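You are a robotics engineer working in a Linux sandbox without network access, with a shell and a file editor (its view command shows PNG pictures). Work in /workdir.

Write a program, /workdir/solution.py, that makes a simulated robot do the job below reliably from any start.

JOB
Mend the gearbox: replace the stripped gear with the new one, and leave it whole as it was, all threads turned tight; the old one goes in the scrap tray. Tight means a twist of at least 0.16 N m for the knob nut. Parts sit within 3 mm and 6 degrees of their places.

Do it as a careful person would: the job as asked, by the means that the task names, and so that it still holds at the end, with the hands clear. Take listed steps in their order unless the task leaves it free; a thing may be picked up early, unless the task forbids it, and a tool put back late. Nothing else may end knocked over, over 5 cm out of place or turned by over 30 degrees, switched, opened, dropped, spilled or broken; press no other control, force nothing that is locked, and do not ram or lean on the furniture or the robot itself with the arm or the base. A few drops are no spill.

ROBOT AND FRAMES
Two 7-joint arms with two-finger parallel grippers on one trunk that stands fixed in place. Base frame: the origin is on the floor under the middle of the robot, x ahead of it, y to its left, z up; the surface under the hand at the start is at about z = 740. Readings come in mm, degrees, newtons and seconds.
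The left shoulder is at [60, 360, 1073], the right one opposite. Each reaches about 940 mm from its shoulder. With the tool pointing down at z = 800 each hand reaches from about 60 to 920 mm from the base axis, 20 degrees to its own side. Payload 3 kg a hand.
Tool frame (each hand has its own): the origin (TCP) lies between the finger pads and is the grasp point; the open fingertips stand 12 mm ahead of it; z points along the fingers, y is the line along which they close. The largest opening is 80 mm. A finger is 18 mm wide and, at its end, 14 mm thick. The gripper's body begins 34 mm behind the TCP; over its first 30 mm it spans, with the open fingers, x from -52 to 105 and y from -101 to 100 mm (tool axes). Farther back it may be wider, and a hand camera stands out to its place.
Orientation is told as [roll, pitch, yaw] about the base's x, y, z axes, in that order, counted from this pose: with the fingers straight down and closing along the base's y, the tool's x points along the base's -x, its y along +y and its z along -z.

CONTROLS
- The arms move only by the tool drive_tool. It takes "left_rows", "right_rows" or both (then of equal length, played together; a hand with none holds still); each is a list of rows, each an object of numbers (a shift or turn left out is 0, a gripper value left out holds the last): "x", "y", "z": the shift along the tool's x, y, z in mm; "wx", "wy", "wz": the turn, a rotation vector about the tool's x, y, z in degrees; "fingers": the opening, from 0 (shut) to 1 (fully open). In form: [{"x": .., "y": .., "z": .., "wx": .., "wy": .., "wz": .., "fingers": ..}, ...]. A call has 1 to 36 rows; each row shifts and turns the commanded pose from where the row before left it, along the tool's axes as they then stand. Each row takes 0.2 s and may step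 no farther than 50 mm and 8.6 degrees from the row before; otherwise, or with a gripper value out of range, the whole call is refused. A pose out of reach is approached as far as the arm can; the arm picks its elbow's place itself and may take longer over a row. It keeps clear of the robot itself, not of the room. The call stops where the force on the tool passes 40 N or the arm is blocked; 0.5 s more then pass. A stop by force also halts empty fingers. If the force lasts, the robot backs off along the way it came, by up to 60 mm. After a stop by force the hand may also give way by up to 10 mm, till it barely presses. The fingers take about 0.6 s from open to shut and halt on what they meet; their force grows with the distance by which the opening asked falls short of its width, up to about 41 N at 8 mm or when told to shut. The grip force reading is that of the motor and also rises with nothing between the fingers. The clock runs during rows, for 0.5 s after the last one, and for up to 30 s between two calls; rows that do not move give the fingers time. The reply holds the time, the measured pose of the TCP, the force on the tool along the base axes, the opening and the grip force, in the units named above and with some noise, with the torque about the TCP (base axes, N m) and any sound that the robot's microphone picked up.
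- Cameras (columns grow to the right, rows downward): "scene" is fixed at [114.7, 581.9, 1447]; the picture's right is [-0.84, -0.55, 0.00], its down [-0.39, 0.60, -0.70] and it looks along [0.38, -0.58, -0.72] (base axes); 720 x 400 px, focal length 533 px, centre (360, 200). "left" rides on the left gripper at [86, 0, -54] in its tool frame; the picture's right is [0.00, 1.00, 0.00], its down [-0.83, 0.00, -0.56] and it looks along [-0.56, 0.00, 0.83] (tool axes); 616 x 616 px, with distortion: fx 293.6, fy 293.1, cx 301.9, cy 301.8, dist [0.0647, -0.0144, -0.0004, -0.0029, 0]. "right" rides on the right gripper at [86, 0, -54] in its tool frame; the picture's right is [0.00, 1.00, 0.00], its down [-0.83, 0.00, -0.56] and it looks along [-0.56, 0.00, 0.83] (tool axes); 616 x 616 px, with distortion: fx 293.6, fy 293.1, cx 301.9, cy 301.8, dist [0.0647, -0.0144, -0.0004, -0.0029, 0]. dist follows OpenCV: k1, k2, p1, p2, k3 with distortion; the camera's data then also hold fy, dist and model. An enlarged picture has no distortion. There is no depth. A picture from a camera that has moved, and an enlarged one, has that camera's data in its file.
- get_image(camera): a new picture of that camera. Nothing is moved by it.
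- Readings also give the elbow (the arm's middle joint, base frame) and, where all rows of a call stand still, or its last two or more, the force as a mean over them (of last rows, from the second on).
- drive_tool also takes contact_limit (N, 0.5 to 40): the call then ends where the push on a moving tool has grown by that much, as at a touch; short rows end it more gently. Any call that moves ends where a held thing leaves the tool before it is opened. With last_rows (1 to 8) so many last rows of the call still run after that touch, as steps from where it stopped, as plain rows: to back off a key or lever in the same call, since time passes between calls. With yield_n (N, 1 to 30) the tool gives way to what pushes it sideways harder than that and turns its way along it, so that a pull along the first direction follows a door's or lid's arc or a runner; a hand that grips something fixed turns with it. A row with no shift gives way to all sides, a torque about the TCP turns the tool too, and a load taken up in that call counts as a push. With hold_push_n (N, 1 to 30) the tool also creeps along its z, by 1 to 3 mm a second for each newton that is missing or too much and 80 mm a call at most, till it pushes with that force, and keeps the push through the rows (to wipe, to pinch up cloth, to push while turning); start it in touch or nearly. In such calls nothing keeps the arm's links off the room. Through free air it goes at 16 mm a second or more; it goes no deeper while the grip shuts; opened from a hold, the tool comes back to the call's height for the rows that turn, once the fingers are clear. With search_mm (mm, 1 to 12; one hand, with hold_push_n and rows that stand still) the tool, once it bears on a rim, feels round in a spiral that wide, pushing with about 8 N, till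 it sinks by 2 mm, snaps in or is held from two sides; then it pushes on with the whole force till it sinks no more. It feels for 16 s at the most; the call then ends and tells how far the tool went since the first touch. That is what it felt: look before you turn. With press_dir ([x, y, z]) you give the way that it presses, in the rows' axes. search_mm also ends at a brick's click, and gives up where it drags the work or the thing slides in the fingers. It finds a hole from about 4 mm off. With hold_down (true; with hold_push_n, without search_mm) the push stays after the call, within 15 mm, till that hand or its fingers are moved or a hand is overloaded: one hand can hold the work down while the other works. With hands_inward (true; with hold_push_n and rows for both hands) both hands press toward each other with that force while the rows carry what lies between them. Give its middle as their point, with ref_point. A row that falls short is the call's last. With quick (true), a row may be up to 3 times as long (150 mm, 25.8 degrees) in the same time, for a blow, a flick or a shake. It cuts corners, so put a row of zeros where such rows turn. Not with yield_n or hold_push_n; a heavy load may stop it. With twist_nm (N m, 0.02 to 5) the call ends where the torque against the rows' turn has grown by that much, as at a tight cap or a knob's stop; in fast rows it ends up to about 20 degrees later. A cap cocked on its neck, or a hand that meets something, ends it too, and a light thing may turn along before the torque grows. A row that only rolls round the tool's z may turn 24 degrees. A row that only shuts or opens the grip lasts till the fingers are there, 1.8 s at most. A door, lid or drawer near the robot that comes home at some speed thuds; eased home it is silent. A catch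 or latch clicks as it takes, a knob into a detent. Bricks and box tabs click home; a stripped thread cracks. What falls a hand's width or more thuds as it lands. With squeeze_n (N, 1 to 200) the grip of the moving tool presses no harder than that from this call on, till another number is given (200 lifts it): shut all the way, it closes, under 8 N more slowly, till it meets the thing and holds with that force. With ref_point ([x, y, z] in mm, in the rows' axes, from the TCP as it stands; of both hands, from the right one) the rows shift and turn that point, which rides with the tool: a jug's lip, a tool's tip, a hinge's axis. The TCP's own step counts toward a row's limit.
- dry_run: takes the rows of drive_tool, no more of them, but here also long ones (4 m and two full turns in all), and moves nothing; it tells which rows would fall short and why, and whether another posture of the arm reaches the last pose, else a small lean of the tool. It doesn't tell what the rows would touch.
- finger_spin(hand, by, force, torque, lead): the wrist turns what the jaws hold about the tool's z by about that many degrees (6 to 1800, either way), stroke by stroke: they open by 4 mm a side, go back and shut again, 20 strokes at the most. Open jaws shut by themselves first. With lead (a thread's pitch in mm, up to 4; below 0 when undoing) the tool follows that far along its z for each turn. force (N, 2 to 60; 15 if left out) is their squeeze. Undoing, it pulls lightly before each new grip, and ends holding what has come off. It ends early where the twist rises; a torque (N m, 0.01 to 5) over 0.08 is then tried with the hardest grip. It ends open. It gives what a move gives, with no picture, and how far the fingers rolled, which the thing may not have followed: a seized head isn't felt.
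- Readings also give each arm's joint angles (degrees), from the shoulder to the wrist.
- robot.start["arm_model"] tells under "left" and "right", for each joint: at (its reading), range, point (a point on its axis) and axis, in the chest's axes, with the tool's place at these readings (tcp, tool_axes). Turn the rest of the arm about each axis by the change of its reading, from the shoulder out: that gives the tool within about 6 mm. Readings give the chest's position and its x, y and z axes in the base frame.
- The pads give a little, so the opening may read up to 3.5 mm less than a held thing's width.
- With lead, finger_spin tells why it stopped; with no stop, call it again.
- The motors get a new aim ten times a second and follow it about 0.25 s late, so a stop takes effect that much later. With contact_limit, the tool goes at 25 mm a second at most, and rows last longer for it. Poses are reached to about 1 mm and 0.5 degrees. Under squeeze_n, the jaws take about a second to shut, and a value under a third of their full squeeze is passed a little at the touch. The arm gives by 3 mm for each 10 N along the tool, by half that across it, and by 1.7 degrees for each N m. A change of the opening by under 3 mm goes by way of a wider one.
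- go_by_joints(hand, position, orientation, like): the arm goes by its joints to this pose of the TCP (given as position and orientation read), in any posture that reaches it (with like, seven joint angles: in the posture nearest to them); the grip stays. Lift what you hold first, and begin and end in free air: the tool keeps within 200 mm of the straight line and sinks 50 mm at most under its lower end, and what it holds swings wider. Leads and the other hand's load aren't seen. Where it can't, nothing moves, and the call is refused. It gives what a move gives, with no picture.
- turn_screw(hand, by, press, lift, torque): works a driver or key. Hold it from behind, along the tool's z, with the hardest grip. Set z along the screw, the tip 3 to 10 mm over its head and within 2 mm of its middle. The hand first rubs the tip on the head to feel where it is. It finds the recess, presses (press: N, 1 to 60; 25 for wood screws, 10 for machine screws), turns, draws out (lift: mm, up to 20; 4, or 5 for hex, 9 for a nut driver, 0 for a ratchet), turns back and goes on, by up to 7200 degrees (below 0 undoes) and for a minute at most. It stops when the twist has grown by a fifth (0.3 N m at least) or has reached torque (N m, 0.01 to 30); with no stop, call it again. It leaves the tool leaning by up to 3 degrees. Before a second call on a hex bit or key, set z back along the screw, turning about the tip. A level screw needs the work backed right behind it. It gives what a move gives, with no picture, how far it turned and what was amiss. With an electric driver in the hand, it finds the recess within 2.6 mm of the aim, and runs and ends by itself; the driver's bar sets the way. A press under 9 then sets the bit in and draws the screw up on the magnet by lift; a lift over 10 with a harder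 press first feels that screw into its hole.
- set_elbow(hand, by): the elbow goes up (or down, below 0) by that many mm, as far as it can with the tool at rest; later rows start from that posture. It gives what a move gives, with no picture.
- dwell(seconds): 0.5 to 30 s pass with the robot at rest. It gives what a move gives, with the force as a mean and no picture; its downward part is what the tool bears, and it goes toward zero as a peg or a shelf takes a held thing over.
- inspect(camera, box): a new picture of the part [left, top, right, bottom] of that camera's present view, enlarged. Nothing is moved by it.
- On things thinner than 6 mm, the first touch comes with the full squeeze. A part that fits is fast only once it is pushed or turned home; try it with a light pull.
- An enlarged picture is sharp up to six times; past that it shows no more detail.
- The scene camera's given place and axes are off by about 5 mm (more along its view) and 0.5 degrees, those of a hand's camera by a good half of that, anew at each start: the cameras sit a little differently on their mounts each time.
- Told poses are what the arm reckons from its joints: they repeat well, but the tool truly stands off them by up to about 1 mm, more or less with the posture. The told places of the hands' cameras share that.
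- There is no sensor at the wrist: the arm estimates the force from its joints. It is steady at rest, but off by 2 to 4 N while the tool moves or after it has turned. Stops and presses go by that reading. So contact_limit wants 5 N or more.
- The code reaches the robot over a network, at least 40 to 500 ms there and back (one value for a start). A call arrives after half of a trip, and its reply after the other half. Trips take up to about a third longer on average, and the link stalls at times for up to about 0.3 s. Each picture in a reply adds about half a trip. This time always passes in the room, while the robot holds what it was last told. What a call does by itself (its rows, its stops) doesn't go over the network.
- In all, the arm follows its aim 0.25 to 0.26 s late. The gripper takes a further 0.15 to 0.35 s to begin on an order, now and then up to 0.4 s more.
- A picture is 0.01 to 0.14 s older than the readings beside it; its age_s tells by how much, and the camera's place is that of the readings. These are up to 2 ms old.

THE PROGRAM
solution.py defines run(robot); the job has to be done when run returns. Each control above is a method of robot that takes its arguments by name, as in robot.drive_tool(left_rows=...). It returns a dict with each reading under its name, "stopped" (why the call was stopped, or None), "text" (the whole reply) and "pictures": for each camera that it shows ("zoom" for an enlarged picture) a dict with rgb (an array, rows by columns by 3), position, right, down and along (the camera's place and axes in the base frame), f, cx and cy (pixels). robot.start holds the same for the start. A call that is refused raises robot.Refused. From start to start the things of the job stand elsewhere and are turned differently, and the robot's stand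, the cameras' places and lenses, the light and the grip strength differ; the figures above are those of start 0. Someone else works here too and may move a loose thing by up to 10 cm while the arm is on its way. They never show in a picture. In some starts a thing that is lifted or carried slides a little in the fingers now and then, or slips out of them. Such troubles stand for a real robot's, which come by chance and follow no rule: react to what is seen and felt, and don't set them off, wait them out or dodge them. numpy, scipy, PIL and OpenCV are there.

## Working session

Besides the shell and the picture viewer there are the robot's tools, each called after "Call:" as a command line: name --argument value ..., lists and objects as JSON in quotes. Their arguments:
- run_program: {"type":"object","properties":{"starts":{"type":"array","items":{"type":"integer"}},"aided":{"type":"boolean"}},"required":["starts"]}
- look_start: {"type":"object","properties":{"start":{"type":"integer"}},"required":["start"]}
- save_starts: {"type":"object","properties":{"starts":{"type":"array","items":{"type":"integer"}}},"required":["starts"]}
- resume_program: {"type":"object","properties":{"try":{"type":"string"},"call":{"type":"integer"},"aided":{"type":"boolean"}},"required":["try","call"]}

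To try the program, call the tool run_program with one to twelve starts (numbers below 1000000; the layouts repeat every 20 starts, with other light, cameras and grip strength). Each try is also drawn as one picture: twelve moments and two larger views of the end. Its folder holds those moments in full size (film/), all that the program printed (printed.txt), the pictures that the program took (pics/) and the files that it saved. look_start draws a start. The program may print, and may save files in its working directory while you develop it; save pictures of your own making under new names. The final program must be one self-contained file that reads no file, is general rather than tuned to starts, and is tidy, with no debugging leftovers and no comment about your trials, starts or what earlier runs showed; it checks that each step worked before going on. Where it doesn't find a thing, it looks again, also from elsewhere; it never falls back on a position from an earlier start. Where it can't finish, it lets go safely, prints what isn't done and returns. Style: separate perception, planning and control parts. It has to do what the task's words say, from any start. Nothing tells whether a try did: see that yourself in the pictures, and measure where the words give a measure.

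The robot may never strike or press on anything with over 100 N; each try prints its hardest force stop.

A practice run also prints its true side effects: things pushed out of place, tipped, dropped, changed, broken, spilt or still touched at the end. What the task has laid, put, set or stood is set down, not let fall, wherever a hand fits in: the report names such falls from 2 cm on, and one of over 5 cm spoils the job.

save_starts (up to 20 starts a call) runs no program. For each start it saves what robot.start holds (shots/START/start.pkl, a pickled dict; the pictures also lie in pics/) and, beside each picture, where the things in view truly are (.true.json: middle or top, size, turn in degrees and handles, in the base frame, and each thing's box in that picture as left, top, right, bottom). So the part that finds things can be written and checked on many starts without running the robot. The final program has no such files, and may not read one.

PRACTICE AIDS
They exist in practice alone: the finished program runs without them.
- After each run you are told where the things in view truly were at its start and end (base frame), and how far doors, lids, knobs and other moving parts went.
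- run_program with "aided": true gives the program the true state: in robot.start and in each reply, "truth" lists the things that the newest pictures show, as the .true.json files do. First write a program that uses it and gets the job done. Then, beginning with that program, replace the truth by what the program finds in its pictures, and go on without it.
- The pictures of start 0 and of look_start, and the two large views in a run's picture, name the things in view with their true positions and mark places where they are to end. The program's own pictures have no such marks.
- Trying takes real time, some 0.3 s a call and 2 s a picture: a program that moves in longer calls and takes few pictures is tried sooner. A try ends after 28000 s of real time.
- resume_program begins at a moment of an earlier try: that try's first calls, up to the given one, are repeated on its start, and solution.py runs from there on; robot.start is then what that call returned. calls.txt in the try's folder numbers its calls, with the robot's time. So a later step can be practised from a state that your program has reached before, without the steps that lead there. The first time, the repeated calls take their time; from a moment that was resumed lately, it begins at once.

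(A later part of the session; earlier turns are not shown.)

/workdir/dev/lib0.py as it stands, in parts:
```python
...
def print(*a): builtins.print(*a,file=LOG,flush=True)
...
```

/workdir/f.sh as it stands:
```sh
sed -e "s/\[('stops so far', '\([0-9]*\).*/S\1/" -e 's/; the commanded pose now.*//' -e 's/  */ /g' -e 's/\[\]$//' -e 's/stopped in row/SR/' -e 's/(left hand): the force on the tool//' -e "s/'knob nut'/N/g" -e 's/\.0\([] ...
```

```bash
cd /workdir; sh f.sh runs/006_start13/log.txt | sed -e 's/ t [0-9.]* [0-9]* / /' -e "s/ gear'//g" -e 's/changed by as much as was asked//' | cut -c1-150 | awk '/^above/{sub(/ F .*/,"")} /^ ins/{sub(/ T .* j7 [-0-9.]*/,"")} /^s /{sub(/ T .* w/," w")} {print}'
```

```text
 truth [('new, [448, 289, 759], 124, 0), ('gearbox base', [513, 100, 786], -90, 0)]
grip [448. 288.5 763.7] [ -0.1 0.1 -89.7] F [-0.1 0.9 2.3] T [-0.1 -0.09 0.05] w 42.2 g 28.6 j7 -71.9 
above 513 95 -90 [513. 95.5 826.9] [ -0.1 0. -90.2]
 ins [513.2 95.4 823.6] [ -0.1 0. -90.2] F [0.2 0.5 0.9] SR 5  
 truth [('new, [513, 96, 819], 123, 0), ('blue, [513, 124, 789], -91, 0)]
above 513 95 -87 [513. 94.7 827.1] [ -0.1 0. -87. ]
 ins [513.4 94. 803.5] [ -0.2 0. -87. ] F [ 0.1 -0.3 -0.4] SR 14  
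 truth [('new, [513, 95, 799], 127, 0), ('blue, [513, 124, 789], -91, 0)]
above 513 95 -84 [513.2 94.8 827. ] [ -0.2 0. -84.1]
 ins [513.5 94.5 803.6] [ -0.2 0. -84.1] F [-0.1 1.6 0.6] SR 14  
 truth [('new, [513, 96, 799], 129, 0), ('blue, [513, 124, 789], -91, 0)]
above 514.2 95 -90 [513.8 95.7 826.5] [ 0.1 -0.2 -89.5]
 ins [514.1 95.7 823.5] [ 0.1 -0.2 -89.5] F [ 0.7 -0.5 -0.6] SR 4  
 truth [('new, [514, 97, 819], 124, 0), ('blue, [513, 124, 789], -91, 0)]
above 513 96.2 -90 [513.9 96.4 826.5] [ 0.4 0. -90.3]
 ins [513.7 96.6 823.4] [ 0.4 0. -90.3] F [-0.4 -0.3 -0.1] SR 4  
 truth [('new, [514, 97, 820], 123, 1), ('blue, [513, 124, 789], -91, 0)]
above 513 93 -90 [512.8 93.1 827. ] [ -0.3 0.1 -89.8]
 ins [513. 93.7 823. ] [ -0.3 0.1 -89.8] F [0.1 0.6 0. ] SR 5  
 truth [('new, [513, 95, 819], 124, 0), ('blue, [513, 124, 789], -91, 0)]
above 513 95 -81.5 [513.3 96. 826.6] [ 0.2 0. -81.8]
 ins [513. 95.6 823.7] [ 0.2 0. -81.8] F [ 0. -0.9 0.5] SR 4  
 truth [('new, [513, 97, 819], 132, 0), ('blue, [513, 124, 789], -91, 0)]
 truth [('new, [515, 108, 810], 165, 74)]
above 513 64 -90 [512.8 63.8 837.8] [ -0.1 -0.1 -90. ]
 ins [512.8 64. 813.2] [ -0.2 -0.1 -90. ] F [-2.2 -1.5 1.1] SR 14  
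 truth [('orange, [513, 64, 812], -91, 0), ('new, [515, 107, 810], 165, 74)]
above 513 64 -87.5 [513.4 63.8 838.1] [ 0.2 0.2 -87.5]
 ins [513.2 64. 813.1] [ 0.2 0.2 -87.5] F [-0.5 0.4 -0.2] SR 14  
 truth [('orange, [513, 64, 812], -88, 0), ('new, [515, 107, 810], 165, 74)]
above 513 64 -85 [513. 63.8 837.6] [ 0. 0.1 -84.8]
 ins [513.5 63.9 812.9] [ 0. 0.1 -84.8] F [0.1 0.6 0.7] SR 14  
 truth [('orange, [513, 64, 812], -86, 0), ('new, [515, 107, 810], 165, 74)]
above 513 64 -81.5 [513.2 63.8 838.2] [ 0. 0.1 -81.8]
 ins [512.9 63.8 813.2] [ 0. 0.1 -81.8] F [-0.5 -0.2 -0.7] SR 14  
 truth [('orange, [513, 64, 812], -83, 0), ('new, [515, 107, 810], 165, 74)]
 truth [('new, [515, 107, 810], 165, 75), ('orange, [513, 64, 812], -83, 0)]
 truth [('gearbox cover', [399, 100, 764], -90, 0)]
above 514.5 100 -90 [514.7 99.8 839.7] [ -0.1 0. -90.1]
 ins [515. 99.6 835.1] [ 0. -0.4 -90.2] F [-0.8 0.2 -1. ] SR 5  
 truth [('gearbox cover', [515, 100, 826], -90, 0), ('new, [581, 55, 761], -119, 142)]
above 513 98.5 -90 [513.4 98. 839.6] [ 0.1 0.4 -89.7]
 ins [513.6 97.8 835.6] [ 0.1 0.3 -89.7] F [-1.4 0.2 0. ] SR 6  
 truth [('gearbox cover', [514, 98, 827], -90, 0), ('new, [581, 55, 761], -119, 142)]
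above 513 100 -88.8 [513.4 100.2 839.5] [ -0.3 0.1 -88.8]
 ins [512.9 99.5 833.7] [ -0.3 0.1 -88.9] F [-0.4 -0.5 1.3] SR 5  
 truth [('gearbox cover', [513, 100, 825], -89, 0), ('new, [581, 55, 761], -119, 142)]
above 510.5 100 -90 [511.1 99.7 840. ] [ 0.4 0. -89.8]
 ins [511.5 99.8 834.7] [ 0.6 -0.2 -89.9] F [ 0.1 -0.2 1.2] SR 5  
 truth [('gearbox cover', [512, 100, 826], -90, 1), ('new, [581, 55, 761], -119, 142)]
above 513 100 -90.01 [513.1 100.2 840.2] [ -0.5 0.2 -89.9]
 ins [513.3 100.1 822.2] [ -0.5 0.1 -89.9] F [-0.9 -1.6 0.1] SR 11  
 truth [('gearbox cover', [513, 100, 814], -90, 0), ('new, [581, 55, 761], -119, 142)]
 truth [('gearbox cover', [513, 101, 813], -90, 0)]
nut [362.7 240.7 765.2] [ -0.2 0.2 -82.9] F [ 0.5 0.8 -0.3] T [-0.05 0.11 -0.14] w 24.3 g 28.7 j7 -38.6 
above [514.2 180.8 842.2] [0.3 0.1 7. ]
on stud [514.1 180.5 836.6] [-0.2 0.4 7. ] F [-0.1 1.5 -0.6] T [-0.2 0.1 -0.08] w 23.6 g 27.5 j7 33.9 SR 9  
 truth [(N, [513, 180, 830], 76, 0), (N, [402, -39, 758], -119, 0)]
first [512.9 180.3 836.3] [ -0.3 0. -173.2] F [-7.1 4.2 5. ] T [-0.92 -0.78 -0.3 ] w 23.6 g 27.6 j7 -129.0 
 truth [(N, [514, 180, 830], -105, 1), (N, [402, -39, 758], -119, 0)]
 truth [(N, [513, 180, 829], -105, 0), (N, [402, -39, 758], -119, 0)]
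s [513.6 180. 832. ] [-0.4 0.2 7.7] F [-0.5 1.1 -0.6] w 35.5 g 0.2 j7 33.4 
s [513.6 179.5 831.8] [-0.4 0. 7.7] F [ 0.6 0.6 -1.8] w 35.7 g 0.1 j7 33.6 
s [514.2 179.8 831. ] [-0.4 0.1 7.6] F [-0.4 1.6 -0.9] w 35.7 g 0.2 j7 33.4 
s [514.1 180.3 830.2] [-0.4 0.1 7.7] F [-1.2 1.7 -1. ] w 35.7 g 0.1 j7 33.5 
s [513.3 180.3 828.8] [-0.5 0.2 7.9] F [ 0. 1.5 -0.8] w 35.7 g 0.0 j7 32.8 
s [514.3 179.8 828.3] [-0.1 0.1 7.5] F [-0.4 1. 0.3] w 35.7 g 0.0 j7 33.5 
s [513.1 179.9 828.2] [ 0.1 0. -133.8] F [-2.9 -0.5 -4.7] w 23.6 g 28.9 j7 -94.1 SR 9  passed its limit at 40 N (the readings are
s [513.7 181.3 828.2] [ 0.2 -0.1 80. ] F [-2.8 2.3 -2.8] w 23.6 g 29.0 j7 -209.0 S1
s [513.7 181.2 828.2] [ 0.1 -0.1 80. ] F [-2. 2. -2.9] w 23.6 g 28.9 j7 -209.0 S1
s [513.7 181.2 828.2] [ 0.1 -0.1 80. ] F [-2. 1.8 -2.9] w 23.6 g 28.9 j7 -209.0 S1
[-60.3, 79, 81.7, 132.4, -87.3, 76.7, -209]
 truth [(N, [513, 180, 826], -32, 0), (N, [402, -39, 758], -119, 0)]
free [513.7 181.1 828.2] [ 0.1 -0.1 80. ] F [-1.8 1.8 -2.5] T [-0.45 -0.65 -0.21] w 23.6 g 28.6 j7 -209.0 S1
base [513.7 181.1 828.2] [ 0.1 -0.1 80. ] F [-1.4 2.1 -2.7] T [-0.44 -0.66 -0.22] w 23.6 g 28.7 j7 -209.0 S1
tw [513.7 181. 828.2] [ 0.1 -0.1 80. ] F [-1.4 1.8 -2.5] T [-0.43 -0.65 -0.21] w 23.6 g 28.9 j7 -209.0 S1
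tw [513.6 181. 828.2] [ 0.1 -0.1 80. ] F [-1.3 1.9 -2.4] T [-0.45 -0.63 -0.2 ] w 23.6 g 29.1 j7 -209.0 S1
 truth [(N, [513, 180, 826], -32, 0), (N, [402, -39, 758], -119, 0)]
tw [513.6 181. 828.2] [ 0.1 -0.1 80. ] F [-1.2 1.9 -2.6] T [-0.47 -0.65 -0.19] w 23.6 g 28.9 j7 -209.0 S1
tw [513.6 181. 828.2] [ 0.1 -0.1 80. ] F [-1.2 1.9 -2.3] T [-0.46 -0.65 -0.19] w 23.6 g 29.1 j7 -208.9 S1
 truth [(N, [513, 180, 826], -32, 0), (N, [402, -39, 758], -119, 0)]
tw [513.6 180.9 828.2] [ 0.1 -0.1 80. ] F [-1.2 1.9 -2.4] T [-0.47 -0.65 -0.2 ] w 23.6 g 29.0 j7 -208.9 S1
tw [513.6 180.9 828.2] [ 0.1 -0.1 80. ] F [-1.4 1.8 -2.3] T [-0.48 -0.67 -0.19] w 23.6 g 28.9 j7 -208.9 S1
 truth [(N, [513, 180, 826], -32, 0), (N, [402, -39, 758], -119, 0)]
tw [513.6 180.9 828.2] [ 0.1 -0.1 80.1] F [-1.3 1.4 -2.3] T [-0.47 -0.64 -0.19] w 23.6 g 28.8 j7 -208.9 S1
tw [513.6 180.9 828.2] [ 0.1 0. 80.1] F [-1.4 1.6 -2.4] T [-0.49 -0.64 -0.19] w 23.6 g 29.0 j7 -208.9 S1
 truth [(N, [513, 180, 826], -32, 0), (N, [402, -39, 758], -119, 0)]
tw [513.6 180.9 828.2] [ 0.1 0. 80.1] F [-1.4 1.5 -2.3] T [-0.5 -0.64 -0.2 ] w 23.6 g 29.1 j7 -208.9 S1
tw [513.6 180.8 828.2] [ 0.1 0. 80.1] F [-1.6 1.6 -2.5] T [-0.51 -0.64 -0.18] w 23.6 g 29.2 j7 -208.9 S1
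 truth [(N, [513, 180, 826], -32, 0), (N, [402, -39, 758], -119, 0)]
tw [513.5 180.8 828.2] [ 0.1 0. 80.1] F [-1.5 1.2 -2.4] T [-0.5 -0.63 -0.18] w 23.6 g 29.2 j7 -208.9 S1
tw [513.5 180.8 828.2] [ 0.1 0. 80.1] F [-1.5 1.3 -2.2] T [-0.52 -0.65 -0.16] w 23.6 g 28.7 j7 -208.9 S1
 truth [(N, [513, 180, 826], -32, 0), (N, [402, -39, 758], -119, 0)]
tw [513.5 180.8 828.2] [ 0.1 0. 80.1] F [-1.7 1.2 -2.3] T [-0.52 -0.65 -0.17] w 23.6 g 29.3 j7 -208.9 S1
tw [513.5 180.8 828.2] [ 0.1 0. 80.1] F [-1.9 1.2 -2.3] T [-0.52 -0.66 -0.17] w 23.6 g 29.0 j7 -208.9 S1
 truth [(N, [513, 180, 826], -32, 0), (N, [402, -39, 758], -119, 0)]
tw [513.5 180.8 828.2] [ 0.1 0. 80.1] F [-1.7 1.1 -2.5] T [-0.52 -0.65 -0.17] w 23.6 g 29.3 j7 -208.9 S1
tw [513.5 180.8 828.2] [ 0.1 0. 80.1] F [-1.7 1. -2.3] T [-0.52 -0.63 -0.15] w 23.6 g 29.2 j7 -208.9 S1
 truth [(N, [513, 180, 826], -32, 0), (N, [402, -39, 758], -119, 0)]
tw [513.5 180.7 828.4] [ 0.1 0. 80.1] F [-1.6 1.1 -2.4] T [-0.54 -0.64 -0.16] w 23.6 g 29.1 j7 -208.9 S1
tw [513.5 180.7 828.4] [ 0.1 0. 80.1] F [-1.7 1.1 -2.6] T [-0.53 -0.64 -0.16] w 23.6 g 28.8 j7 -208.9 S1
 truth [(N, [513, 180, 826], -32, 0), (N, [402, -39, 758], -119, 0)]
tw [513.5 180.7 828.4] [ 0.1 0. 80.1] F [-1.8 1. -2.3] T [-0.54 -0.63 -0.16] w 23.6 g 28.7 j7 -208.9 S1
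tw [513.5 180.7 828.4] [ 0.1 0. 80.1] F [-1.8 1.1 -2.6] T [-0.57 -0.64 -0.17] w 23.6 g 28.5 j7 -208.9 S1
 truth [(N, [513, 180, 826], -32, 0), (N, [402, -39, 758], -119, 0)]
open [513.5 180.7 827.3] [ 0.1 0. 80.1] F [-1.6 0.4 -4.5] T [-0.65 -0.55 -0.2 ] w 44.5 g 0.1 j7 -208.9 S1
```

```bash
cd /workdir; cat > dev/rect.py <<'E'
import numpy as np,cv2,pickle
def rect(f,c,z,half,n=600):
    d=pickle.load(open(f,'rb')) if f.endswith('pkl') else None
    if d: p=d['pic']
    else:
        import json; p=json.load(open(f.replace('.png','.json'))); p['rgb']=cv2.imread(f)[...,::-1]
    g=(np.arange(n)-n/2)*2*half/n
    P=np.stack([c[0]+g[None,:]+0*g[:,None],c[1]-g[:,None]+0*g[None,:],np.full((n,n),z)],-1)-p['position']
    w=P@p['along'];u=p['f']*(P@p['right'])/w+p['cx'];v=p['f']*(P@p['down'])/w+p['cy']
    return cv2.remap(np.ascontiguousarray(p['rgb']),u.astype('f'),v.astype('f'),cv2.INTER_CUBIC)
if __name__=='__main__':
    import glob
    g=lambda s:glob.glob('runs/'+s)[0]
    ims=[rect(g('005_start0/*newtop.pkl'),(401,326),769,12),rect(g('004_start0/v01*'),(360,230),766,15),rect(g('004_start0/v07*'),(350,101),767,100),rect(g('005_start13/*bare2*'),(513,124),799,30)]
    cv2.imwrite('pics/a.png',np.hstack([ims[0],ims[1],ims[2][:,200:400],ims[3]])[...,::-1])
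E
python3 dev/rect.py
```

```text
(no output)
```

View /workdir/pics/a.png

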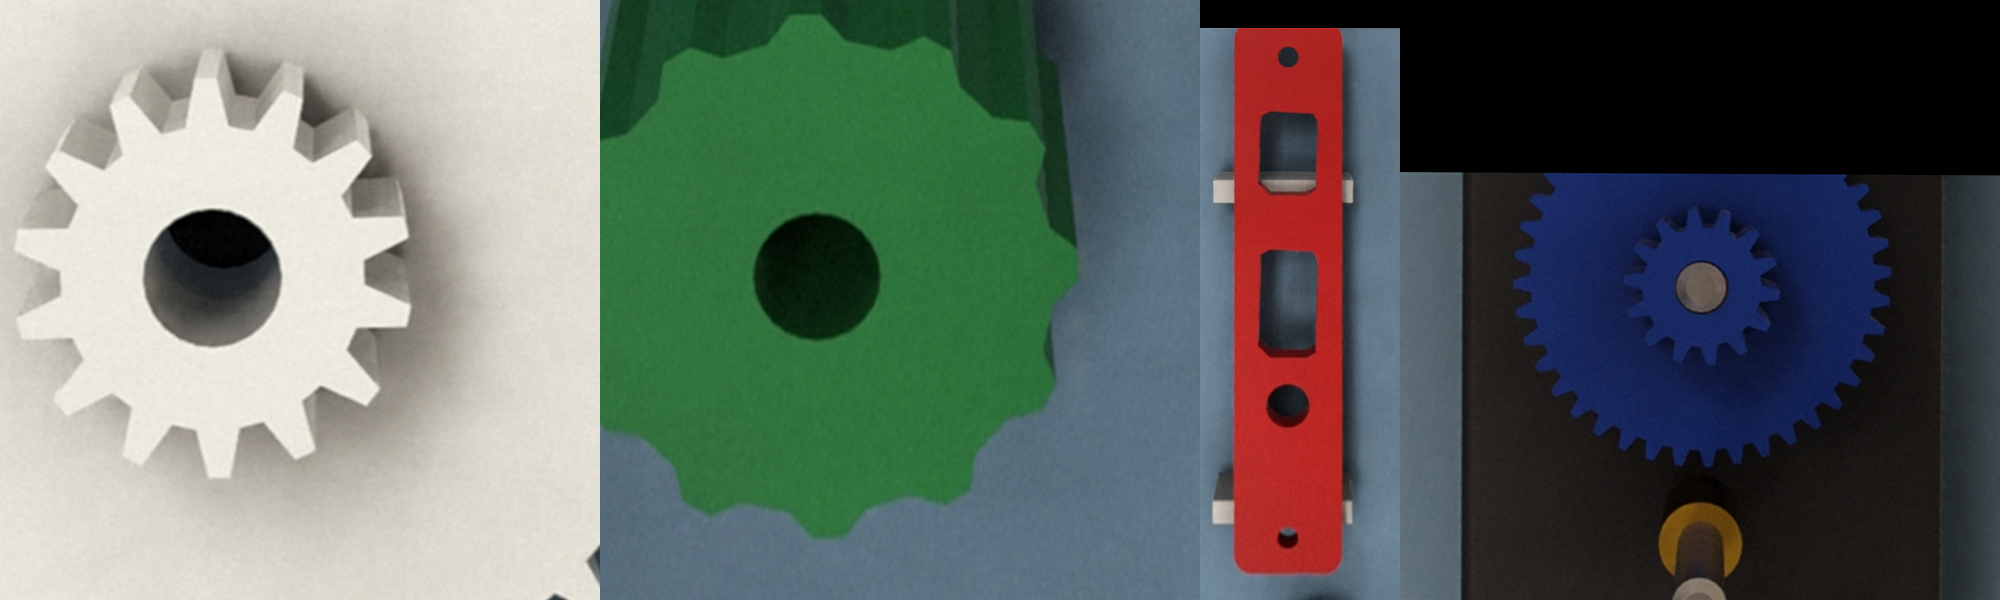

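```bash
mkdir -p /workdir/src; cd /workdir; cat > src/10_geometry.py <<'E'
# ======================================================================================
# Geometry: poses are 4 x 4 matrices, lengths in mm, angles in degrees
# ======================================================================================

UP = np.array([0.0, 0.0, 1.0])


def pose(position=(0, 0, 0), rotation=None):
    result = np.eye(4)
    result[:3, 3] = position
    if rotation is not None:
        result[:3, :3] = rotation
    return result


def turn(x=0.0, y=0.0, z=0.0):
    """The rotation matrix of a rotation vector."""
    return Rotation.from_rotvec([x, y, z], degrees=True).as_matrix()


def turn_between(start, end):
    """The rotation vector that leads from one pose to another, in the first one's axes."""
    return Rotation.from_matrix(start[:3, :3].T @ end[:3, :3]).as_rotvec(degrees=True)


def level_pose(position, yaw=0.0):
    return pose(position, turn(z=yaw))


def hand_pose(position, yaw, lean=0.0):
    """The fingers point down; a positive lean raises the camera's side of the hand."""
    return pose(position, turn(z=yaw) @ turn(y=lean) @ np.diag([-1.0, 1.0, -1.0]))


def shifted(frame, shift):
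    return pose(frame[:3, 3] + shift, frame[:3, :3])


def turned(frame, rotation, pivot=None):
    """The pose after a rotation, given in base axes, about a pivot (by default its origin)."""
    pivot = frame[:3, 3] if pivot is None else pivot
    return pose(pivot + rotation @ (frame[:3, 3] - pivot), rotation @ frame[:3, :3])


def apply(frame, points):
    return np.asarray(points, float) @ frame[:3, :3].T + frame[:3, 3]


def wrap(angle, period=360.0):
    return (angle + period / 2) % period - period / 2


def yaw_of(frame):
    return np.degrees(np.arctan2(frame[1, 0], frame[0, 0]))


def hand_yaw(frame):
    return np.degrees(np.arctan2(-frame[0, 1], frame[1, 1]))


def tilt_of(frame):
    return np.degrees(np.arccos(np.clip(frame[2, 2], -1, 1)))


def flat_distance(a, b):
    return norm(a[:2, 3] - b[:2, 3])


def grid(*axes):
    return np.stack(np.meshgrid(*axes, indexing="ij"), -1).reshape(-1, len(axes))


def span(reach, step):
    count = int(round(reach / step))
    return np.arange(-count, count + 1) * step


def circle(radius, x=0.0, corners=48):
    angles = np.linspace(0, 2 * np.pi, corners, endpoint=False)
    return np.stack([x + radius * np.cos(angles), radius * np.sin(angles)], -1)


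def toothed(teeth, tip, root, tip_share, foot_share):
    """A toothed outline; the shares are a tooth's widths as parts of the pitch."""
    steps = np.array([-foot_share, -tip_share, tip_share, foot_share]) / 2
    angles = (np.arange(teeth)[:, None] + steps).ravel() * 2 * np.pi / teeth
    radii = np.tile([root, tip, tip, root], teeth)
    return np.stack([radii * np.cos(angles), radii * np.sin(angles)], -1)


def rounded_box(length, width, radius):
    arcs = []
    for quarter, (sx, sy) in enumerate([(1, 1), (-1, 1), (-1, -1), (1, -1)]):
        angles = (quarter + np.linspace(0, 1, 6)) * np.pi / 2
        middle = [sx * (length / 2 - radius), sy * (width / 2 - radius)]
        arcs.append(middle + radius * np.stack([np.cos(angles), np.sin(angles)], -1))
    return np.vstack(arcs)


class Shape:
    """A rigid part as a stack of prisms: (bottom, top, outline, holes...) each.

    Its rims are sampled as the edges that a picture of it should show.
    """

    def __init__(self, prisms, spacing):
        self.height = max(prism[1] for prism in prisms)
        self.half = np.abs(np.vstack([prism[2] for prism in prisms])).max(0)
        self.radius = self.half.max()
        self.cell = spacing / 6
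        self.slices = []
        rims = []
        for bottom, top, outline, *holes in prisms:
            self.slices.append((bottom, top, self._footprint(outline, holes)))
            for loop in [outline] + [hole[::-1] for hole in holes]:
                rims += [self._rim(loop, bottom, -1, spacing), self._rim(loop, top, 1, spacing)]
        points, tangents, outward = (np.vstack(column) for column in zip(*rims))
        probes = points + 2 * self.cell * outward
        sideways = points + 2 * self.cell * outward * [1, 1, -1]
        lengthways = points + 2 * self.cell * outward * [-1, -1, 1]
        real = ~self.contains(probes) & (self.contains(sideways) == self.contains(lengthways))
        self.points, self.tangents, self.probes = points[real], tangents[real], probes[real]

    def _cells(self, xy):
        return np.round((xy + self.half + 1) / self.cell).astype(np.int32)

    def _footprint(self, outline, holes):
        columns, rows = self._cells(self.half + 1) + 1
        mask = np.zeros((rows, columns), np.uint8)
        cv2.fillPoly(mask, [self._cells(outline)], 1)
        for hole in holes:
            cv2.fillPoly(mask, [self._cells(hole)], 0)
        return mask.astype(bool)

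    @staticmethod
    def _rim(loop, z, facing, spacing):
        sides = np.roll(loop, -1, 0) - loop
        lengths = norm(sides, axis=1)
        starts = np.cumsum(lengths) - lengths
        count = max(int(lengths.sum() / spacing), 32)
        marks = (np.arange(count) + 0.5) * lengths.sum() / count
        side = np.searchsorted(starts, marks) - 1
        along = sides[side] / lengths[side, None]
        xy = loop[side] + along * (marks - starts[side])[:, None]
        ones = np.ones(count)
        return (np.column_stack([xy, z * ones]), np.column_stack([along, 0 * ones]),
                np.column_stack([along[:, 1], -along[:, 0], facing * ones]))

    def contains(self, points):
        cells = self._cells(np.clip(points[..., :2], -self.half - 1, self.half + 1))
        inside = np.zeros(points.shape[:-1], bool)
        for bottom, top, mask in self.slices:
            inside |= (mask[cells[..., 1], cells[..., 0]]
                       & (points[..., 2] >= bottom) & (points[..., 2] <= top))
        return inside

    def hides(self, points, eye):
        """Which of the points (own frame) the part hides from an eye."""
        rays = eye - points
        rays /= norm(rays, axis=1, keepdims=True)
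        steps = np.geomspace(2 * self.cell, 70, 48)
        return self.contains(points[:, None] + rays[:, None] * steps[:, None]).any(1)


E
cat > src/00_head.py <<'E'
"""Mend the gearbox: change the stripped gear for the new one and close it again.

The left arm does the work. It finds the things with its hand camera, takes off the knob
nuts, the cover and the orange gear, lays the stripped gear in the scrap tray, fits the new
gear and builds the rest up again.

The file runs from the bottom layer up: geometry, the kit's shapes, perception, planning,
control, and the job's steps.
"""

from dataclasses import dataclass

import cv2
import numpy as np
from numpy.linalg import inv, norm
from scipy.optimize import least_squares
from scipy.spatial.transform import Rotation


class Trouble(Exception):
    """A step did not work, and the job cannot go on."""


E
cat > src/30_fit.py <<'E'
# ======================================================================================
# Perception: pictures, and fitting the parts' edges to them
# ======================================================================================

FLAT = (0, 1, 5)              # what a fit may change: x, y, z and the turns about them
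LEVEL = (0, 1, 2, 5)
FREE = (0, 1, 2, 3, 4, 5)


class View:
    """An undistorted picture of the hand camera, with the poses of camera and tool."""

    def __init__(self, picture, mount, mount_error, opening):
        self.rgb = np.ascontiguousarray(picture["rgb"], np.uint8)
        self.told = self.told_pose(picture)
        self.tool = self.told @ inv(mount)
        self.camera = self.told @ mount_error
        self.focal = picture["f"]
        self.centre = np.array([picture["cx"], picture["cy"]])
        self.opening = opening
        self.tones = cv2.GaussianBlur(np.sqrt(self.rgb.astype(np.float32) + 12), (0, 0), 1.0)
        self._directions = {}

    @staticmethod
    def told_pose(picture):
        axes = np.column_stack([picture["right"], picture["down"], picture["along"]])
        return pose(picture["position"], Rotation.from_matrix(axes).as_matrix())

    @property
    def eye(self):
        return self.camera[:3, 3]

    def project(self, points):
        local = (points - self.eye) @ self.camera[:3, :3]
        return self.centre + self.focal * local[..., :2] / np.maximum(local[..., 2:], 1.0)

    def pixels_per_mm(self, point):
        return self.focal / max((point - self.eye) @ self.camera[:3, 2], 20.0)

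    def shows(self, points, margin=4):
        """Which points lie in the picture and are not hidden by the hand."""
        pixels = self.project(points)
        seen = ((pixels > margin) & (pixels < np.array(self.rgb.shape[1::-1]) - 1 - margin)).all(-1)
        to_tool = inv(self.tool)
        eye = apply(to_tool, self.eye)
        rays = apply(to_tool, points) - eye + 1e-9
        for low, high in finger_boxes(self.opening) + [PALM_BOX]:
            first, second = (low - eye) / rays, (high - eye) / rays
            enter, leave = np.minimum(first, second).max(-1), np.maximum(first, second).min(-1)
            seen &= ~((enter < leave) & (enter < 1) & (leave > 0))
        return seen

    def directions(self, blur):
        """Per pixel the doubled angle of the edge there, as a vector of length 0 to 1."""
        blur = round(blur * 2) / 2
        if 0 not in self._directions:
            gx = cv2.Sobel(self.tones, cv2.CV_32F, 1, 0, scale=1 / 8)
            gy = cv2.Sobel(self.tones, cv2.CV_32F, 0, 1, scale=1 / 8)
            xx, yy, xy = (gx * gx).sum(-1), (gy * gy).sum(-1), (gx * gy).sum(-1)
            floor = max(5 * np.median(xx + yy), 0.004)
            self._directions[0] = np.dstack([xx - yy, 2 * xy]) / (xx + yy + floor)[..., None]
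        if blur not in self._directions:
            self._directions[blur] = cv2.GaussianBlur(self._directions[0], (0, 0), blur)
        return self._directions[blur]

    def edges_of(self, shape, frame, covers=()):
        """The shape's edge points that should show (own frame), and their normals in the picture.

        covers lists (shape, pose) of other things that may hide some.
        """
        seen = self.shows(apply(frame, shape.points))
        probes = apply(frame, shape.probes)
        for other, other_frame in [(shape, frame), *covers]:
            back = inv(other_frame)
            seen[seen] = ~other.hides(apply(back, probes[seen]), apply(back, self.eye))
        points = shape.points[seen]
        along = (self.project(apply(frame, points + 0.1 * shape.tangents[seen]))
                 - self.project(apply(frame, points)))
        along /= norm(along, axis=1, keepdims=True) + 1e-9
        return points, np.column_stack([-along[:, 1], along[:, 0]])

    def agreement(self, placed, normals, blur=0.0):
        """How well sets of edge points (..., n, 3) fall on edges of their direction: up to 1."""
        field = self.directions(blur)
        pixels = np.clip(np.round(self.project(placed)).astype(int), 0, np.array(field.shape[1::-1]) - 1)
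        found = field[pixels[..., 1], pixels[..., 0]]
        wanted = np.column_stack([normals[:, 0] ** 2 - normals[:, 1] ** 2, 2 * normals.prod(1)])
        return (found * wanted).sum((-1, -2)) / max(len(normals), 40)

    def nearest_edges(self, pixels, normals, reach):
        """For each pixel the strongest near edge along its normal, and a weight for it."""
        offsets = span(reach + 1.5, 0.5)
        spots = (pixels[:, None] + normals[:, None] * offsets[:, None]).astype(np.float32)
        tones = cv2.remap(self.tones, spots[..., 0], spots[..., 1], cv2.INTER_CUBIC,
                          borderMode=cv2.BORDER_REPLICATE)
        slope = norm(tones[:, 4:] - tones[:, :-4], axis=-1) / 2
        before, here, after = slope[:, :-2], slope[:, 1:-1], slope[:, 2:]
        offsets = offsets[3:-3]
        merit = here * (here >= before) * (here > after) * np.exp(-(offsets / reach) ** 2)
        pick = np.arange(len(pixels)), merit.argmax(1)
        bend = np.minimum(before[pick] - 2 * here[pick] + after[pick], -1e-6)
        offset = offsets[pick[1]] + np.clip(0.25 * (before[pick] - after[pick]) / bend, -0.5, 0.5)
        strength = here[pick] * (merit[pick] > 0)
        return pixels + normals * offset[:, None], strength ** 2 / (strength ** 2 + 0.15 ** 2)


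@dataclass
class Fit:
    pose: np.ndarray
    score: float


def score_of(shape, frame, views, covers=()):
    scores = []
    for view in views:
        points, normals = view.edges_of(shape, frame, covers)
        scores.append(view.agreement(apply(frame, points), normals))
    return float(np.mean(scores))


def refine(shape, frame, views, freedom, reach=0.7, covers=()):
    """Moves a pose that is right to within reach (mm) until the edges match."""
    freedom = list(freedom)
    for share in (1.0, 0.7, 0.5, 0.3, 0.2, 0.2):
        matches = []
        for view in views:
            points, normals = view.edges_of(shape, frame, covers)
            if len(points):
                pixels = max(share * reach * view.pixels_per_mm(frame[:3, 3]), 2.0)
                targets, weights = view.nearest_edges(view.project(apply(frame, points)), normals, pixels)
                matches.append((view, points, normals, targets, weights, pixels))
        if not matches:
            return Fit(frame, 0.0)
        for _ in range(3):
            system, pull = 1e-3 * np.eye(len(freedom)), np.zeros(len(freedom))
            for view, points, normals, targets, weights, pixels in matches:
                placed = apply(frame, points)
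                at = view.project(placed)
                miss = ((targets - at) * normals).sum(1)
                by_shift = np.column_stack([((view.project(placed + 0.01 * axis) - at) * normals).sum(1) * 100
                                            for axis in np.eye(3)])
                by_turn = np.radians(np.cross(placed - frame[:3, 3], by_shift))
                slopes = np.hstack([by_shift, by_turn])[:, freedom]
                weighted = slopes.T * weights / (1 + (miss / (0.3 * pixels)) ** 2)
                system += weighted @ slopes
                pull += weighted @ miss
            step = np.zeros(6)
            step[freedom] = np.clip(np.linalg.solve(system, pull), -5, 5)
            frame = shifted(turned(frame, turn(*step[3:])), step[:3])
    return Fit(frame, score_of(shape, frame, views, covers))


def search(shape, guesses, shifts, step, views, freedom, covers=(), keep=3):
    """Tries every guess at every shift in the first view, and refines the best few."""
    view = views[0]
    ranked = []
    for guess in guesses:
        points, normals = view.edges_of(shape, guess, covers)
        thin = slice(None, None, max(len(points) // 200, 1))
        blur = 0.4 * step * view.pixels_per_mm(guess[:3, 3])
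        scores = view.agreement(apply(guess, points[thin]) + shifts[:, None], normals[thin], blur)
        ranked.append((scores.max(), shifted(guess, shifts[scores.argmax()])))
    ranked.sort(key=lambda entry: -entry[0])
    fits = [refine(shape, frame, views, freedom, 1.4 * step, covers) for _, frame in ranked[:keep]]
    return max(fits, key=lambda fit: fit.score)


def spun(frame, pitch, count):
    """The pose in several turns about its own axis, spread over one pitch of its teeth."""
    return [frame @ level_pose((0, 0, 0), pitch * (index / count - 0.5)) for index in range(count)]


def flat_shifts(reach, step):
    return grid(span(reach, step), span(reach, step), [0.0])


E
cat > src/20_kit.py <<'E'
PALM_BOX = np.array([[-24.0, -101, -100], [24, 101, -35]])


def finger_boxes(opening):
    """Boxes (lowest and highest corner, tool axes) round the fingers, which flare outward."""
    boxes = []
    for half_width, inner, outer, back, front in ((9.5, 0, 14.5, -12, 12), (10.5, 3, 28, -36, -10)):
        box = np.array([[-half_width, opening / 2 + inner, back], [half_width, opening / 2 + outer, front]])
        boxes += [box, np.sort(box * [1, -1, 1], axis=0)]
    return boxes


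E
cat > dev/ld.py <<'E'
import glob,pickle
exec(''.join(open(f).read() for f in sorted(glob.glob('/workdir/src/*.py'))))
np.set_printoptions(suppress=True,precision=2,linewidth=160)
def rd(p,o): return pose(p,Rotation.from_euler('xyz',o,degrees=True).as_matrix()@np.diag([-1.,1,-1]))
def load(pat,err=None):
    d=pickle.load(open(sorted(glob.glob('/workdir/runs/'+pat))[0],'rb'))
    v=View(d['pic'],inv(rd(d['p'],d['o']))@View.told_pose(d['pic']),np.eye(4) if err is None else err,d['w']); v.truth=d['truth']; return v
def draw(v,*items,covers=()):
    im=v.rgb.copy()
    for sh,fr in items:
        p,n=v.edges_of(sh,fr,covers)
        for q in v.project(apply(fr,p)): cv2.circle(im,tuple(np.round(q*8).astype(int)),7,(255,0,255),-1,cv2.LINE_AA,3)
    return im
def show(ims,cols=4,size=460,out='/workdir/pics/a.png'):
    ims=[cv2.resize(i,(size,size),interpolation=cv2.INTER_AREA) for i in ims]
    while len(ims)%cols: ims.append(0*ims[0])
    cv2.imwrite(out,np.vstack([np.hstack(ims[i:i+cols]) for i in range(0,len(ims),cols)])[...,::-1])
E
cat > dev/t1.py <<'E'
exec(open('/workdir/dev/ld.py').read())
def polar(v,c,z,r0,r1):
    best=None
    a=np.linspace(0,2*np.pi,1024,endpoint=False)
    for dx in span(7,.5):
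      for dy in span(7,.5):
        for r in np.arange(r0,r1,.4):
            P=np.stack([c[0]+dx+r*np.cos(a),c[1]+dy+r*np.sin(a),z+0*a],-1);u=v.project(P).astype('f')[None]
            t=cv2.remap(v.tones,u[...,0],u[...,1],1,borderMode=1)[0]
            F=np.abs(np.fft.rfft(t,axis=0)).sum(1)[25:60]
            if best is None or F.max()>best[0]: best=(F.max(),25+F.argmax(),dx,dy,r)
    return best
print(polar(load('005_start0/*newtop*'),(401,326),758,19.5,22))
print(polar(load('004_start0/v09*'),(463,64),808,21.5,24))
print(polar(load('005_start13/*bare2*'),(513,124),788,17.5,20))
E
python3 dev/t1.py
```

```text
(np.float32(5049.2236), np.int64(44), np.float64(-3.5), np.float64(1.0), np.float64(21.89999999999999))
(np.float32(2531.98), np.int64(48), np.float64(-3.5), np.float64(1.0), np.float64(23.89999999999999))
(np.float32(1339.5427), np.int64(40), np.float64(0.0), np.float64(1.5), np.float64(19.499999999999993))
```

```bash
cd /workdir; cat > dev/t2.py <<'E'
exec(open('/workdir/dev/ld.py').read())
import time,sys
def nut(p): return [(0,p['h'],toothed(12,13,p['root'],p['ts'],p['fs']),circle(p['bore']))]
def new(p): return [(0,p['w'],toothed(44,23,p['root'],p['ts'],p['fs']),circle(p['bore'])),(p['w'],p['h'],toothed(14,p['tip2'],p['root2'],p['ts2'],p['fs2'])@turn(z=p['ph'])[:2,:2].T,circle(p['bore']))]
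def org(p): return [(0,p['w'],toothed(48,25,p['root'],p['ts'],p['fs']),circle(p['bore'])),(p['w'],p['h'],circle(p['hub']),circle(p['bore']))]
def sd(xy,poly):
    s=np.roll(poly,-1,0)-poly; d=xy[:,None]-poly; t=np.clip((d*s).sum(-1)/(s*s).sum(-1),0,1); e=d-t[...,None]*s; n=norm(e,axis=-1); i=n.argmin(1); k=np.arange(len(xy))
    return n[k,i]*np.sign(e[k,i,0]*s[i,1]-e[k,i,1]*s[i,0])
def opt(fn,p,items,pitch,cnt,sp):
    sh=Shape(fn(p),sp); fr=[]
    for v,c in items:
        t=time.time(); f=search(sh,spun(level_pose(c),pitch,cnt),flat_shifts(6,.5),.5,[v],FREE); fr.append(f.pose); print(f.pose[:3,3],round(tilt_of(f.pose),2),round(f.score,2),round(time.time()-t,1))
    keys=list(p)
    for it in range(3):
        data=[]
        for (v,c),f in zip(items,fr):
            pts,n=v.edges_of(sh,f); tg,w=v.nearest_edges(v.project(apply(f,pts)),n,5 if it==0 else 2.5)
            rims=[(a,b,l) for a,pr in enumerate(fn(p)) for b in (0,1) for l in range(2,len(pr))]; pr=fn(p)
            ids=np.argmin([abs(sd(pts[:,:2],pr[a][l]))+abs(pts[:,2]-pr[a][b]) for a,b,l in rims],0)
            rays=np.column_stack([(tg-v.centre)/v.focal,np.ones(len(tg))])@v.camera[:3,:3].T
            data.append((v,rays,w,ids))
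        def unpack(x): return dict(zip(keys,x)),[shifted(turned(f,turn(*d[3:])),d[:3]) for f,d in zip(fr,x[len(keys):].reshape(-1,6))]
        def res(x):
            q,fs=unpack(x); pr=fn(q); out=[]
            for (v,rays,w,ids),f in zip(data,fs):
                e=apply(inv(f),v.eye); r=rays@f[:3,:3]
                for k,(a,b,l) in enumerate(rims):
                    m=ids==k
                    if m.any(): out.append(w[m]*sd((e+r[m]*((pr[a][b]-e[2])/r[m,2:]))[:,:2],pr[a][l]))
            return np.concatenate(out)
        s=least_squares(res,np.r_[list(p.values()),np.zeros(6*len(fr))],loss='cauchy',f_scale=.05,max_nfev=12)
        p,fr=unpack(s.x); sh=Shape(fn(p),sp)
    print({k:round(float(x),3) for k,x in p.items()},np.median(abs(s.fun)))
    for (v,c),f in zip(items,fr): print('  ',f[:3,3],round(tilt_of(f),2),round(score_of(sh,f,[v]),2))
    return [draw(v,(sh,f)) for (v,c),f in zip(items,fr)][:1]
def it(pat,name,h):
    v=load(pat); c=min((np.array(t['centre']) for t in v.truth if t['name']==name),key=lambda c:norm(c-v.tool[:3,3])); return v,c-[0,0,h/2]
ims=opt(nut,dict(h=16,root=11.7,ts=.2,fs=.7,bore=3.15),[it(s,'knob nut',16) for s in['004_start0/v01*','006*/*nutb*','005_start13/*nutb*']],30,8,.4)
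ims+=opt(org,dict(w=8,h=24,root=23,ts=.25,fs=.6,bore=2.75,hub=6),[it(s,'orange gear',24) for s in['004_start0/v15*','004_start0/v09*','006*/*_or.pkl']],7.5,5,.5)
ims+=opt(new,dict(w=8,h=19,root=21,ts=.25,fs=.6,bore=2.75,tip2=8,root2=6,ts2=.24,fs2=.6,ph=0),[it(s,'new gear',19) for s in['005_start0/*_new.pkl','005_start0/*newtop*','006*/*_new.pkl']],180,130,.5)
show(ims,3,500)
E
time python3 dev/t2.py
```

```text
[355.85 231.73 750.69] 0.25 0.75 0.2
[362.68 242.12 747.61] 0.23 0.72 0.2
[362.9  242.41 747.73] 0.38 0.76 0.2
{'h': 15.642, 'root': 11.79, 'ts': 0.221, 'fs': 0.632, 'bore': 3.125} 0.015680299148693413
   [355.86 231.83 751.1 ] 0.05 0.76
   [362.69 241.98 747.82] 0.22 0.77
   [362.89 242.32 747.9 ] 0.42 0.78
[496.94 300.76 750.88] 0.12 0.76 0.3
[459.34  65.34 800.84] 0.3 0.75 0.3
[371.64 322.5  747.7 ] 0.2 0.81 0.3
{'w': 7.853, 'h': 23.835, 'root': 23.126, 'ts': 0.246, 'fs': 0.653, 'bore': 2.731, 'hub': 6.073} 0.019267951013603103
   [496.93 300.53 750.73] 0.08 0.79
   [459.33  65.22 800.5 ] 0.17 0.78
   [371.63 322.2  747.23] 0.35 0.83
[397.34 327.09 750.5 ] 0.23 0.82 1.8
[397.49 327.02 751.02] 0.17 0.87 2.4
[447.51 291.52 747.52] 0.15 0.79 1.7
{'w': 7.967, 'h': 18.955, 'root': 21.104, 'ts': 0.248, 'fs': 0.653, 'bore': 2.737, 'tip2': 8.008, 'root2': 6.102, 'ts2': 0.247, 'fs2': 0.644, 'ph': -0.5} 0.010266277578147246
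   [397.33 326.81 750.18] 0.15 0.83
   [397.47 326.91 750.31] 0.11 0.89
   [447.51 291.24 747.22] 0.22 0.81
real	0m35.541s
user	0m41.218s
sys	0m0.098s
```

View /workdir/pics/a.png

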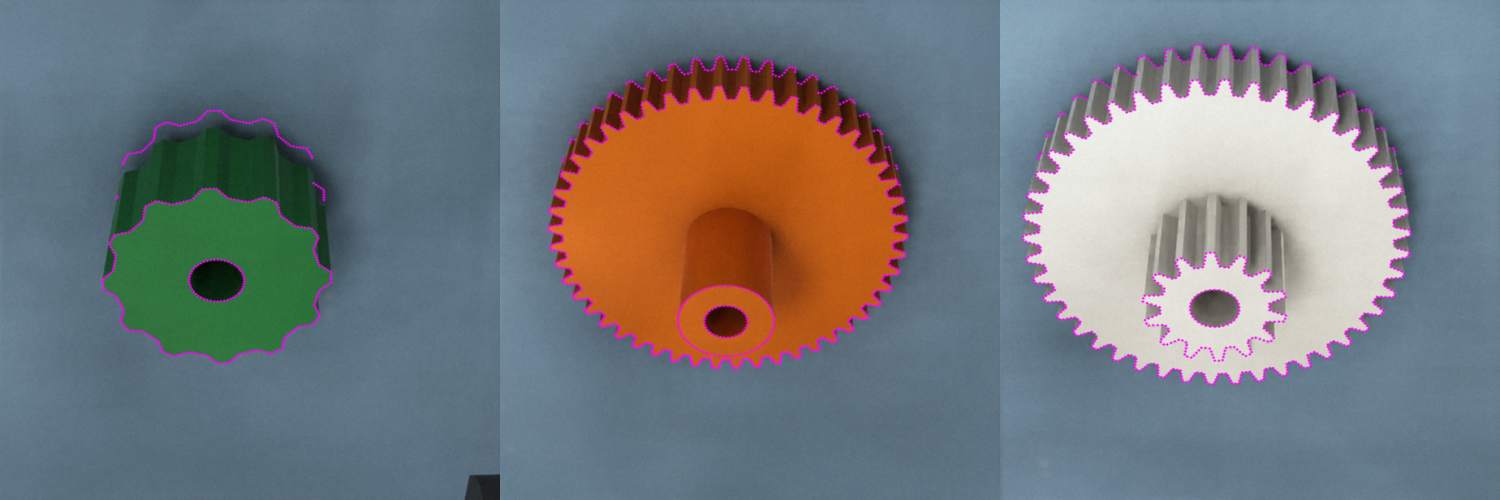

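```bash
cd /workdir; python3 - <<'E'
s=open('dev/t2.py').read()
s=s[:s.index("ims=opt(nut")]
s=s.replace("def opt(fn,p,items,pitch,cnt,sp):","def opt(fn,p,items,pitch,cnt,sp,yaw=0,nd=1):").replace("spun(level_pose(c),pitch,cnt),flat_shifts(6,.5)","spun(level_pose(c,yaw),pitch,cnt),flat_shifts(6,.5)").replace("[:1]\n","[:nd]\n")
s+='''
def nut(p): return [(p['b'],16,toothed(12,13,p['root'],p['ts'],p['fs']),circle(p['bore']))]
ims=opt(nut,dict(b=3,root=11.8,ts=.22,fs=.63,bore=3.15),[it(s,'knob nut',16) for s in['004_start0/v01*','006*/*nutb*','005_start13/*nutb*']],30,8,.4)
def bare(p):
    b=turn(z=p['ph'])[:2,:2].T
    return [(0,p['top'],rounded_box(184,p['wid'],2)),(30,38,toothed(40,21,19.1,.25,.65)@b+[-24,0]),(38,49,toothed(14,8,6.1,.25,.65)@b+[-24,0],circle(2.75,-24)),
      (p['top'],p['s1'],circle(p['sr'],p['x1'])),(p['top'],p['s2'],circle(p['sr'],p['x2'])),(p['s1'],p['t1']-p['ch'],circle(2.5,p['x1'])),(p['s2'],p['t2']-p['ch'],circle(2.5,p['x2'])),
      (p['t1']-p['ch'],p['t1'],circle(p['tr'],p['x1'])),(p['t2']-p['ch'],p['t2'],circle(p['tr'],p['x2'])),(p['top'],61,circle(p['pr'],80)),(p['top'],61,circle(p['pr'],-80)),(61,72,circle(3,80)),(72,73,circle(2,80))]
ims+=opt(bare,dict(top=28,wid=58,ph=-1,s1=40,s2=50,sr=4,x1=5,x2=36,t1=59.5,t2=69.5,ch=1,tr=1.5,pr=7),[(load('005_start13/*'+s+'.pkl'),c) for s,c in [('_shaft',[512.6,101.8,747.3]),('bareside2',[511.2,99.6,747.3]),('_bare',[512.6,101.8,747.3]),('_bare2',[512.6,101.8,747.3])]],0,1,.5,-90,3)
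def cov(p): return [(0,p['h'],rounded_box(p['L'],p['W'],p['r']),circle(p['a'],80),circle(p['a'],-80),circle(p['b'],p['x']))]
ims+=opt(cov,dict(h=5,L=184,W=36,r=6,a=3.4,b=7,x=36),[(load('004_start0/v07*'),[346,102,762.5]),(load('006*/*_cov.pkl'),[398.5,102,759.3]),(load('006*/*coverheld*'),[398.5,102,836.3])],1,3,.8,-90,3)[2:]
show(ims,5,400)
'''
open('dev/t3.py','w').write(s)
E
time python3 dev/t3.py
```

```text
[355.86 231.86 750.76] 0.02 0.8 0.2
[362.69 241.94 747.42] 0.23 0.76 0.2
[362.96 241.01 745.96] 1.22 0.92 0.2
{'b': 3.407, 'root': 11.793, 'ts': 0.224, 'fs': 0.63, 'bore': 3.128} 0.019110019344457548
   [355.87 232.01 750.9 ] 0.11 0.8
   [362.69 241.99 747.46] 0.24 0.79
   [362.95 241.42 746.44] 0.67 0.92
[513.61 102.3  748.5 ] 0.9 0.4 0.1
[513.68  98.16 747.22] 0.45 0.28 0.1
[513.87 102.31 747.38] 0.98 0.39 0.2
[513.58 101.57 748.15] 0.71 0.33 0.2
{'top': 27.635, 'wid': 56.793, 'ph': -0.439, 's1': 39.936, 's2': 49.374, 'sr': 3.647, 'x1': 4.554, 'x2': 34.987, 't1': 59.373, 't2': 69.021, 'ch': 1.026, 'tr': 1.498, 'pr': 6.899} 0.0451197924934838
   [513.54 103.38 750.99] 1.02 0.41
   [512.72  97.98 747.52] 0.1 0.33
   [512.84 102.49 747.58] 0.15 0.55
   [513.3  100.97 750.77] 1.75 0.34
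[345.94 102.09 762.3 ] 0.27 0.96 0.2
[398.43 101.17 758.79] 0.42 0.97 0.2
[397.71 101.79 834.9 ] 0.3 0.94 0.2
{'h': 4.282, 'L': 183.725, 'W': 35.977, 'r': 6.064, 'a': 3.399, 'b': 7.056, 'x': 36.114} 0.0397580524886448
   [345.97 102.18 763.06] 0.14 0.96
   [398.45 101.62 759.71] 0.28 0.97
   [397.68 101.93 835.65] 0.22 0.95
real	0m34.312s
user	0m41.984s
sys	0m0.160s
```

View /workdir/pics/a.png

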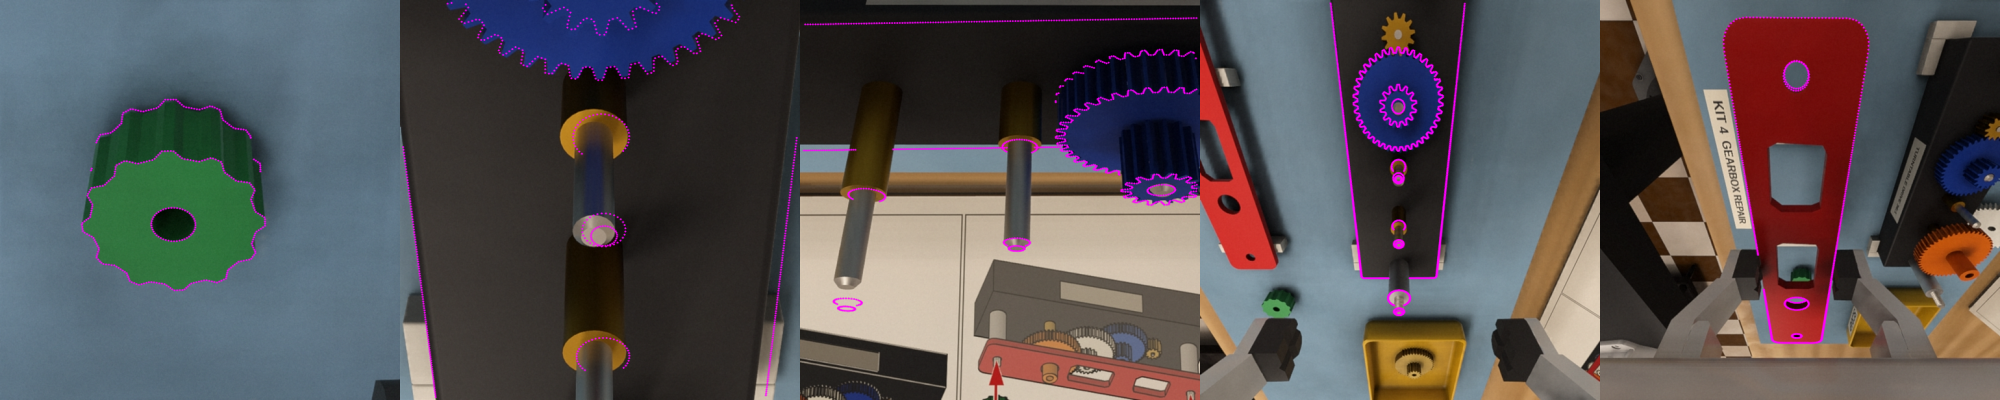

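Call:
save_starts --starts '[20,21,22,23,24,25,26,27,28,29,30,31,32,33,34,35,36,37,38,39]'

```text
shots/20: start.pkl, pics/000_scene.true.json, pics/000_right.true.json, pics/000_left.true.json
shots/21: start.pkl, pics/000_scene.true.json, pics/000_right.true.json, pics/000_left.true.json
shots/22: start.pkl, pics/000_scene.true.json, pics/000_right.true.json, pics/000_left.true.json
shots/23: start.pkl, pics/000_scene.true.json, pics/000_right.true.json, pics/000_left.true.json
shots/24: start.pkl, pics/000_scene.true.json, pics/000_right.true.json, pics/000_left.true.json
shots/25: start.pkl, pics/000_scene.true.json, pics/000_right.true.json, pics/000_left.true.json
shots/26: start.pkl, pics/000_scene.true.json, pics/000_right.true.json, pics/000_left.true.json
shots/27: start.pkl, pics/000_scene.true.json, pics/000_right.true.json, pics/000_left.true.json
shots/28: start.pkl, pics/000_scene.true.json, pics/000_right.true.json, pics/000_left.true.json
shots/29: start.pkl, pics/000_scene.true.json, pics/000_right.true.json, pics/000_left.true.json
shots/30: start.pkl, pics/000_scene.true.json, pics/000_right.true.json, pics/000_left.true.json
shots/31: start.pkl, pics/000_scene.true.json, pics/000_right.true.json, pics/000_left.true.json
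shots/32: start.pkl, pics/000_scene.true.json, pics/000_right.true.json, pics/000_left.true.json
shots/33: start.pkl, pics/000_scene.true.json, pics/000_right.true.json, pics/000_left.true.json
shots/34: start.pkl, pics/000_scene.true.json, pics/000_right.true.json, pics/000_left.true.json
shots/35: start.pkl, pics/000_scene.true.json, pics/000_right.true.json, pics/000_left.true.json
shots/36: start.pkl, pics/000_scene.true.json, pics/000_right.true.json, pics/000_left.true.json
shots/37: start.pkl, pics/000_scene.true.json, pics/000_right.true.json, pics/000_left.true.json
shots/38: start.pkl, pics/000_scene.true.json, pics/000_right.true.json, pics/000_left.true.json
shots/39: start.pkl, pics/000_scene.true.json, pics/000_right.true.json, pics/000_left.true.json
```

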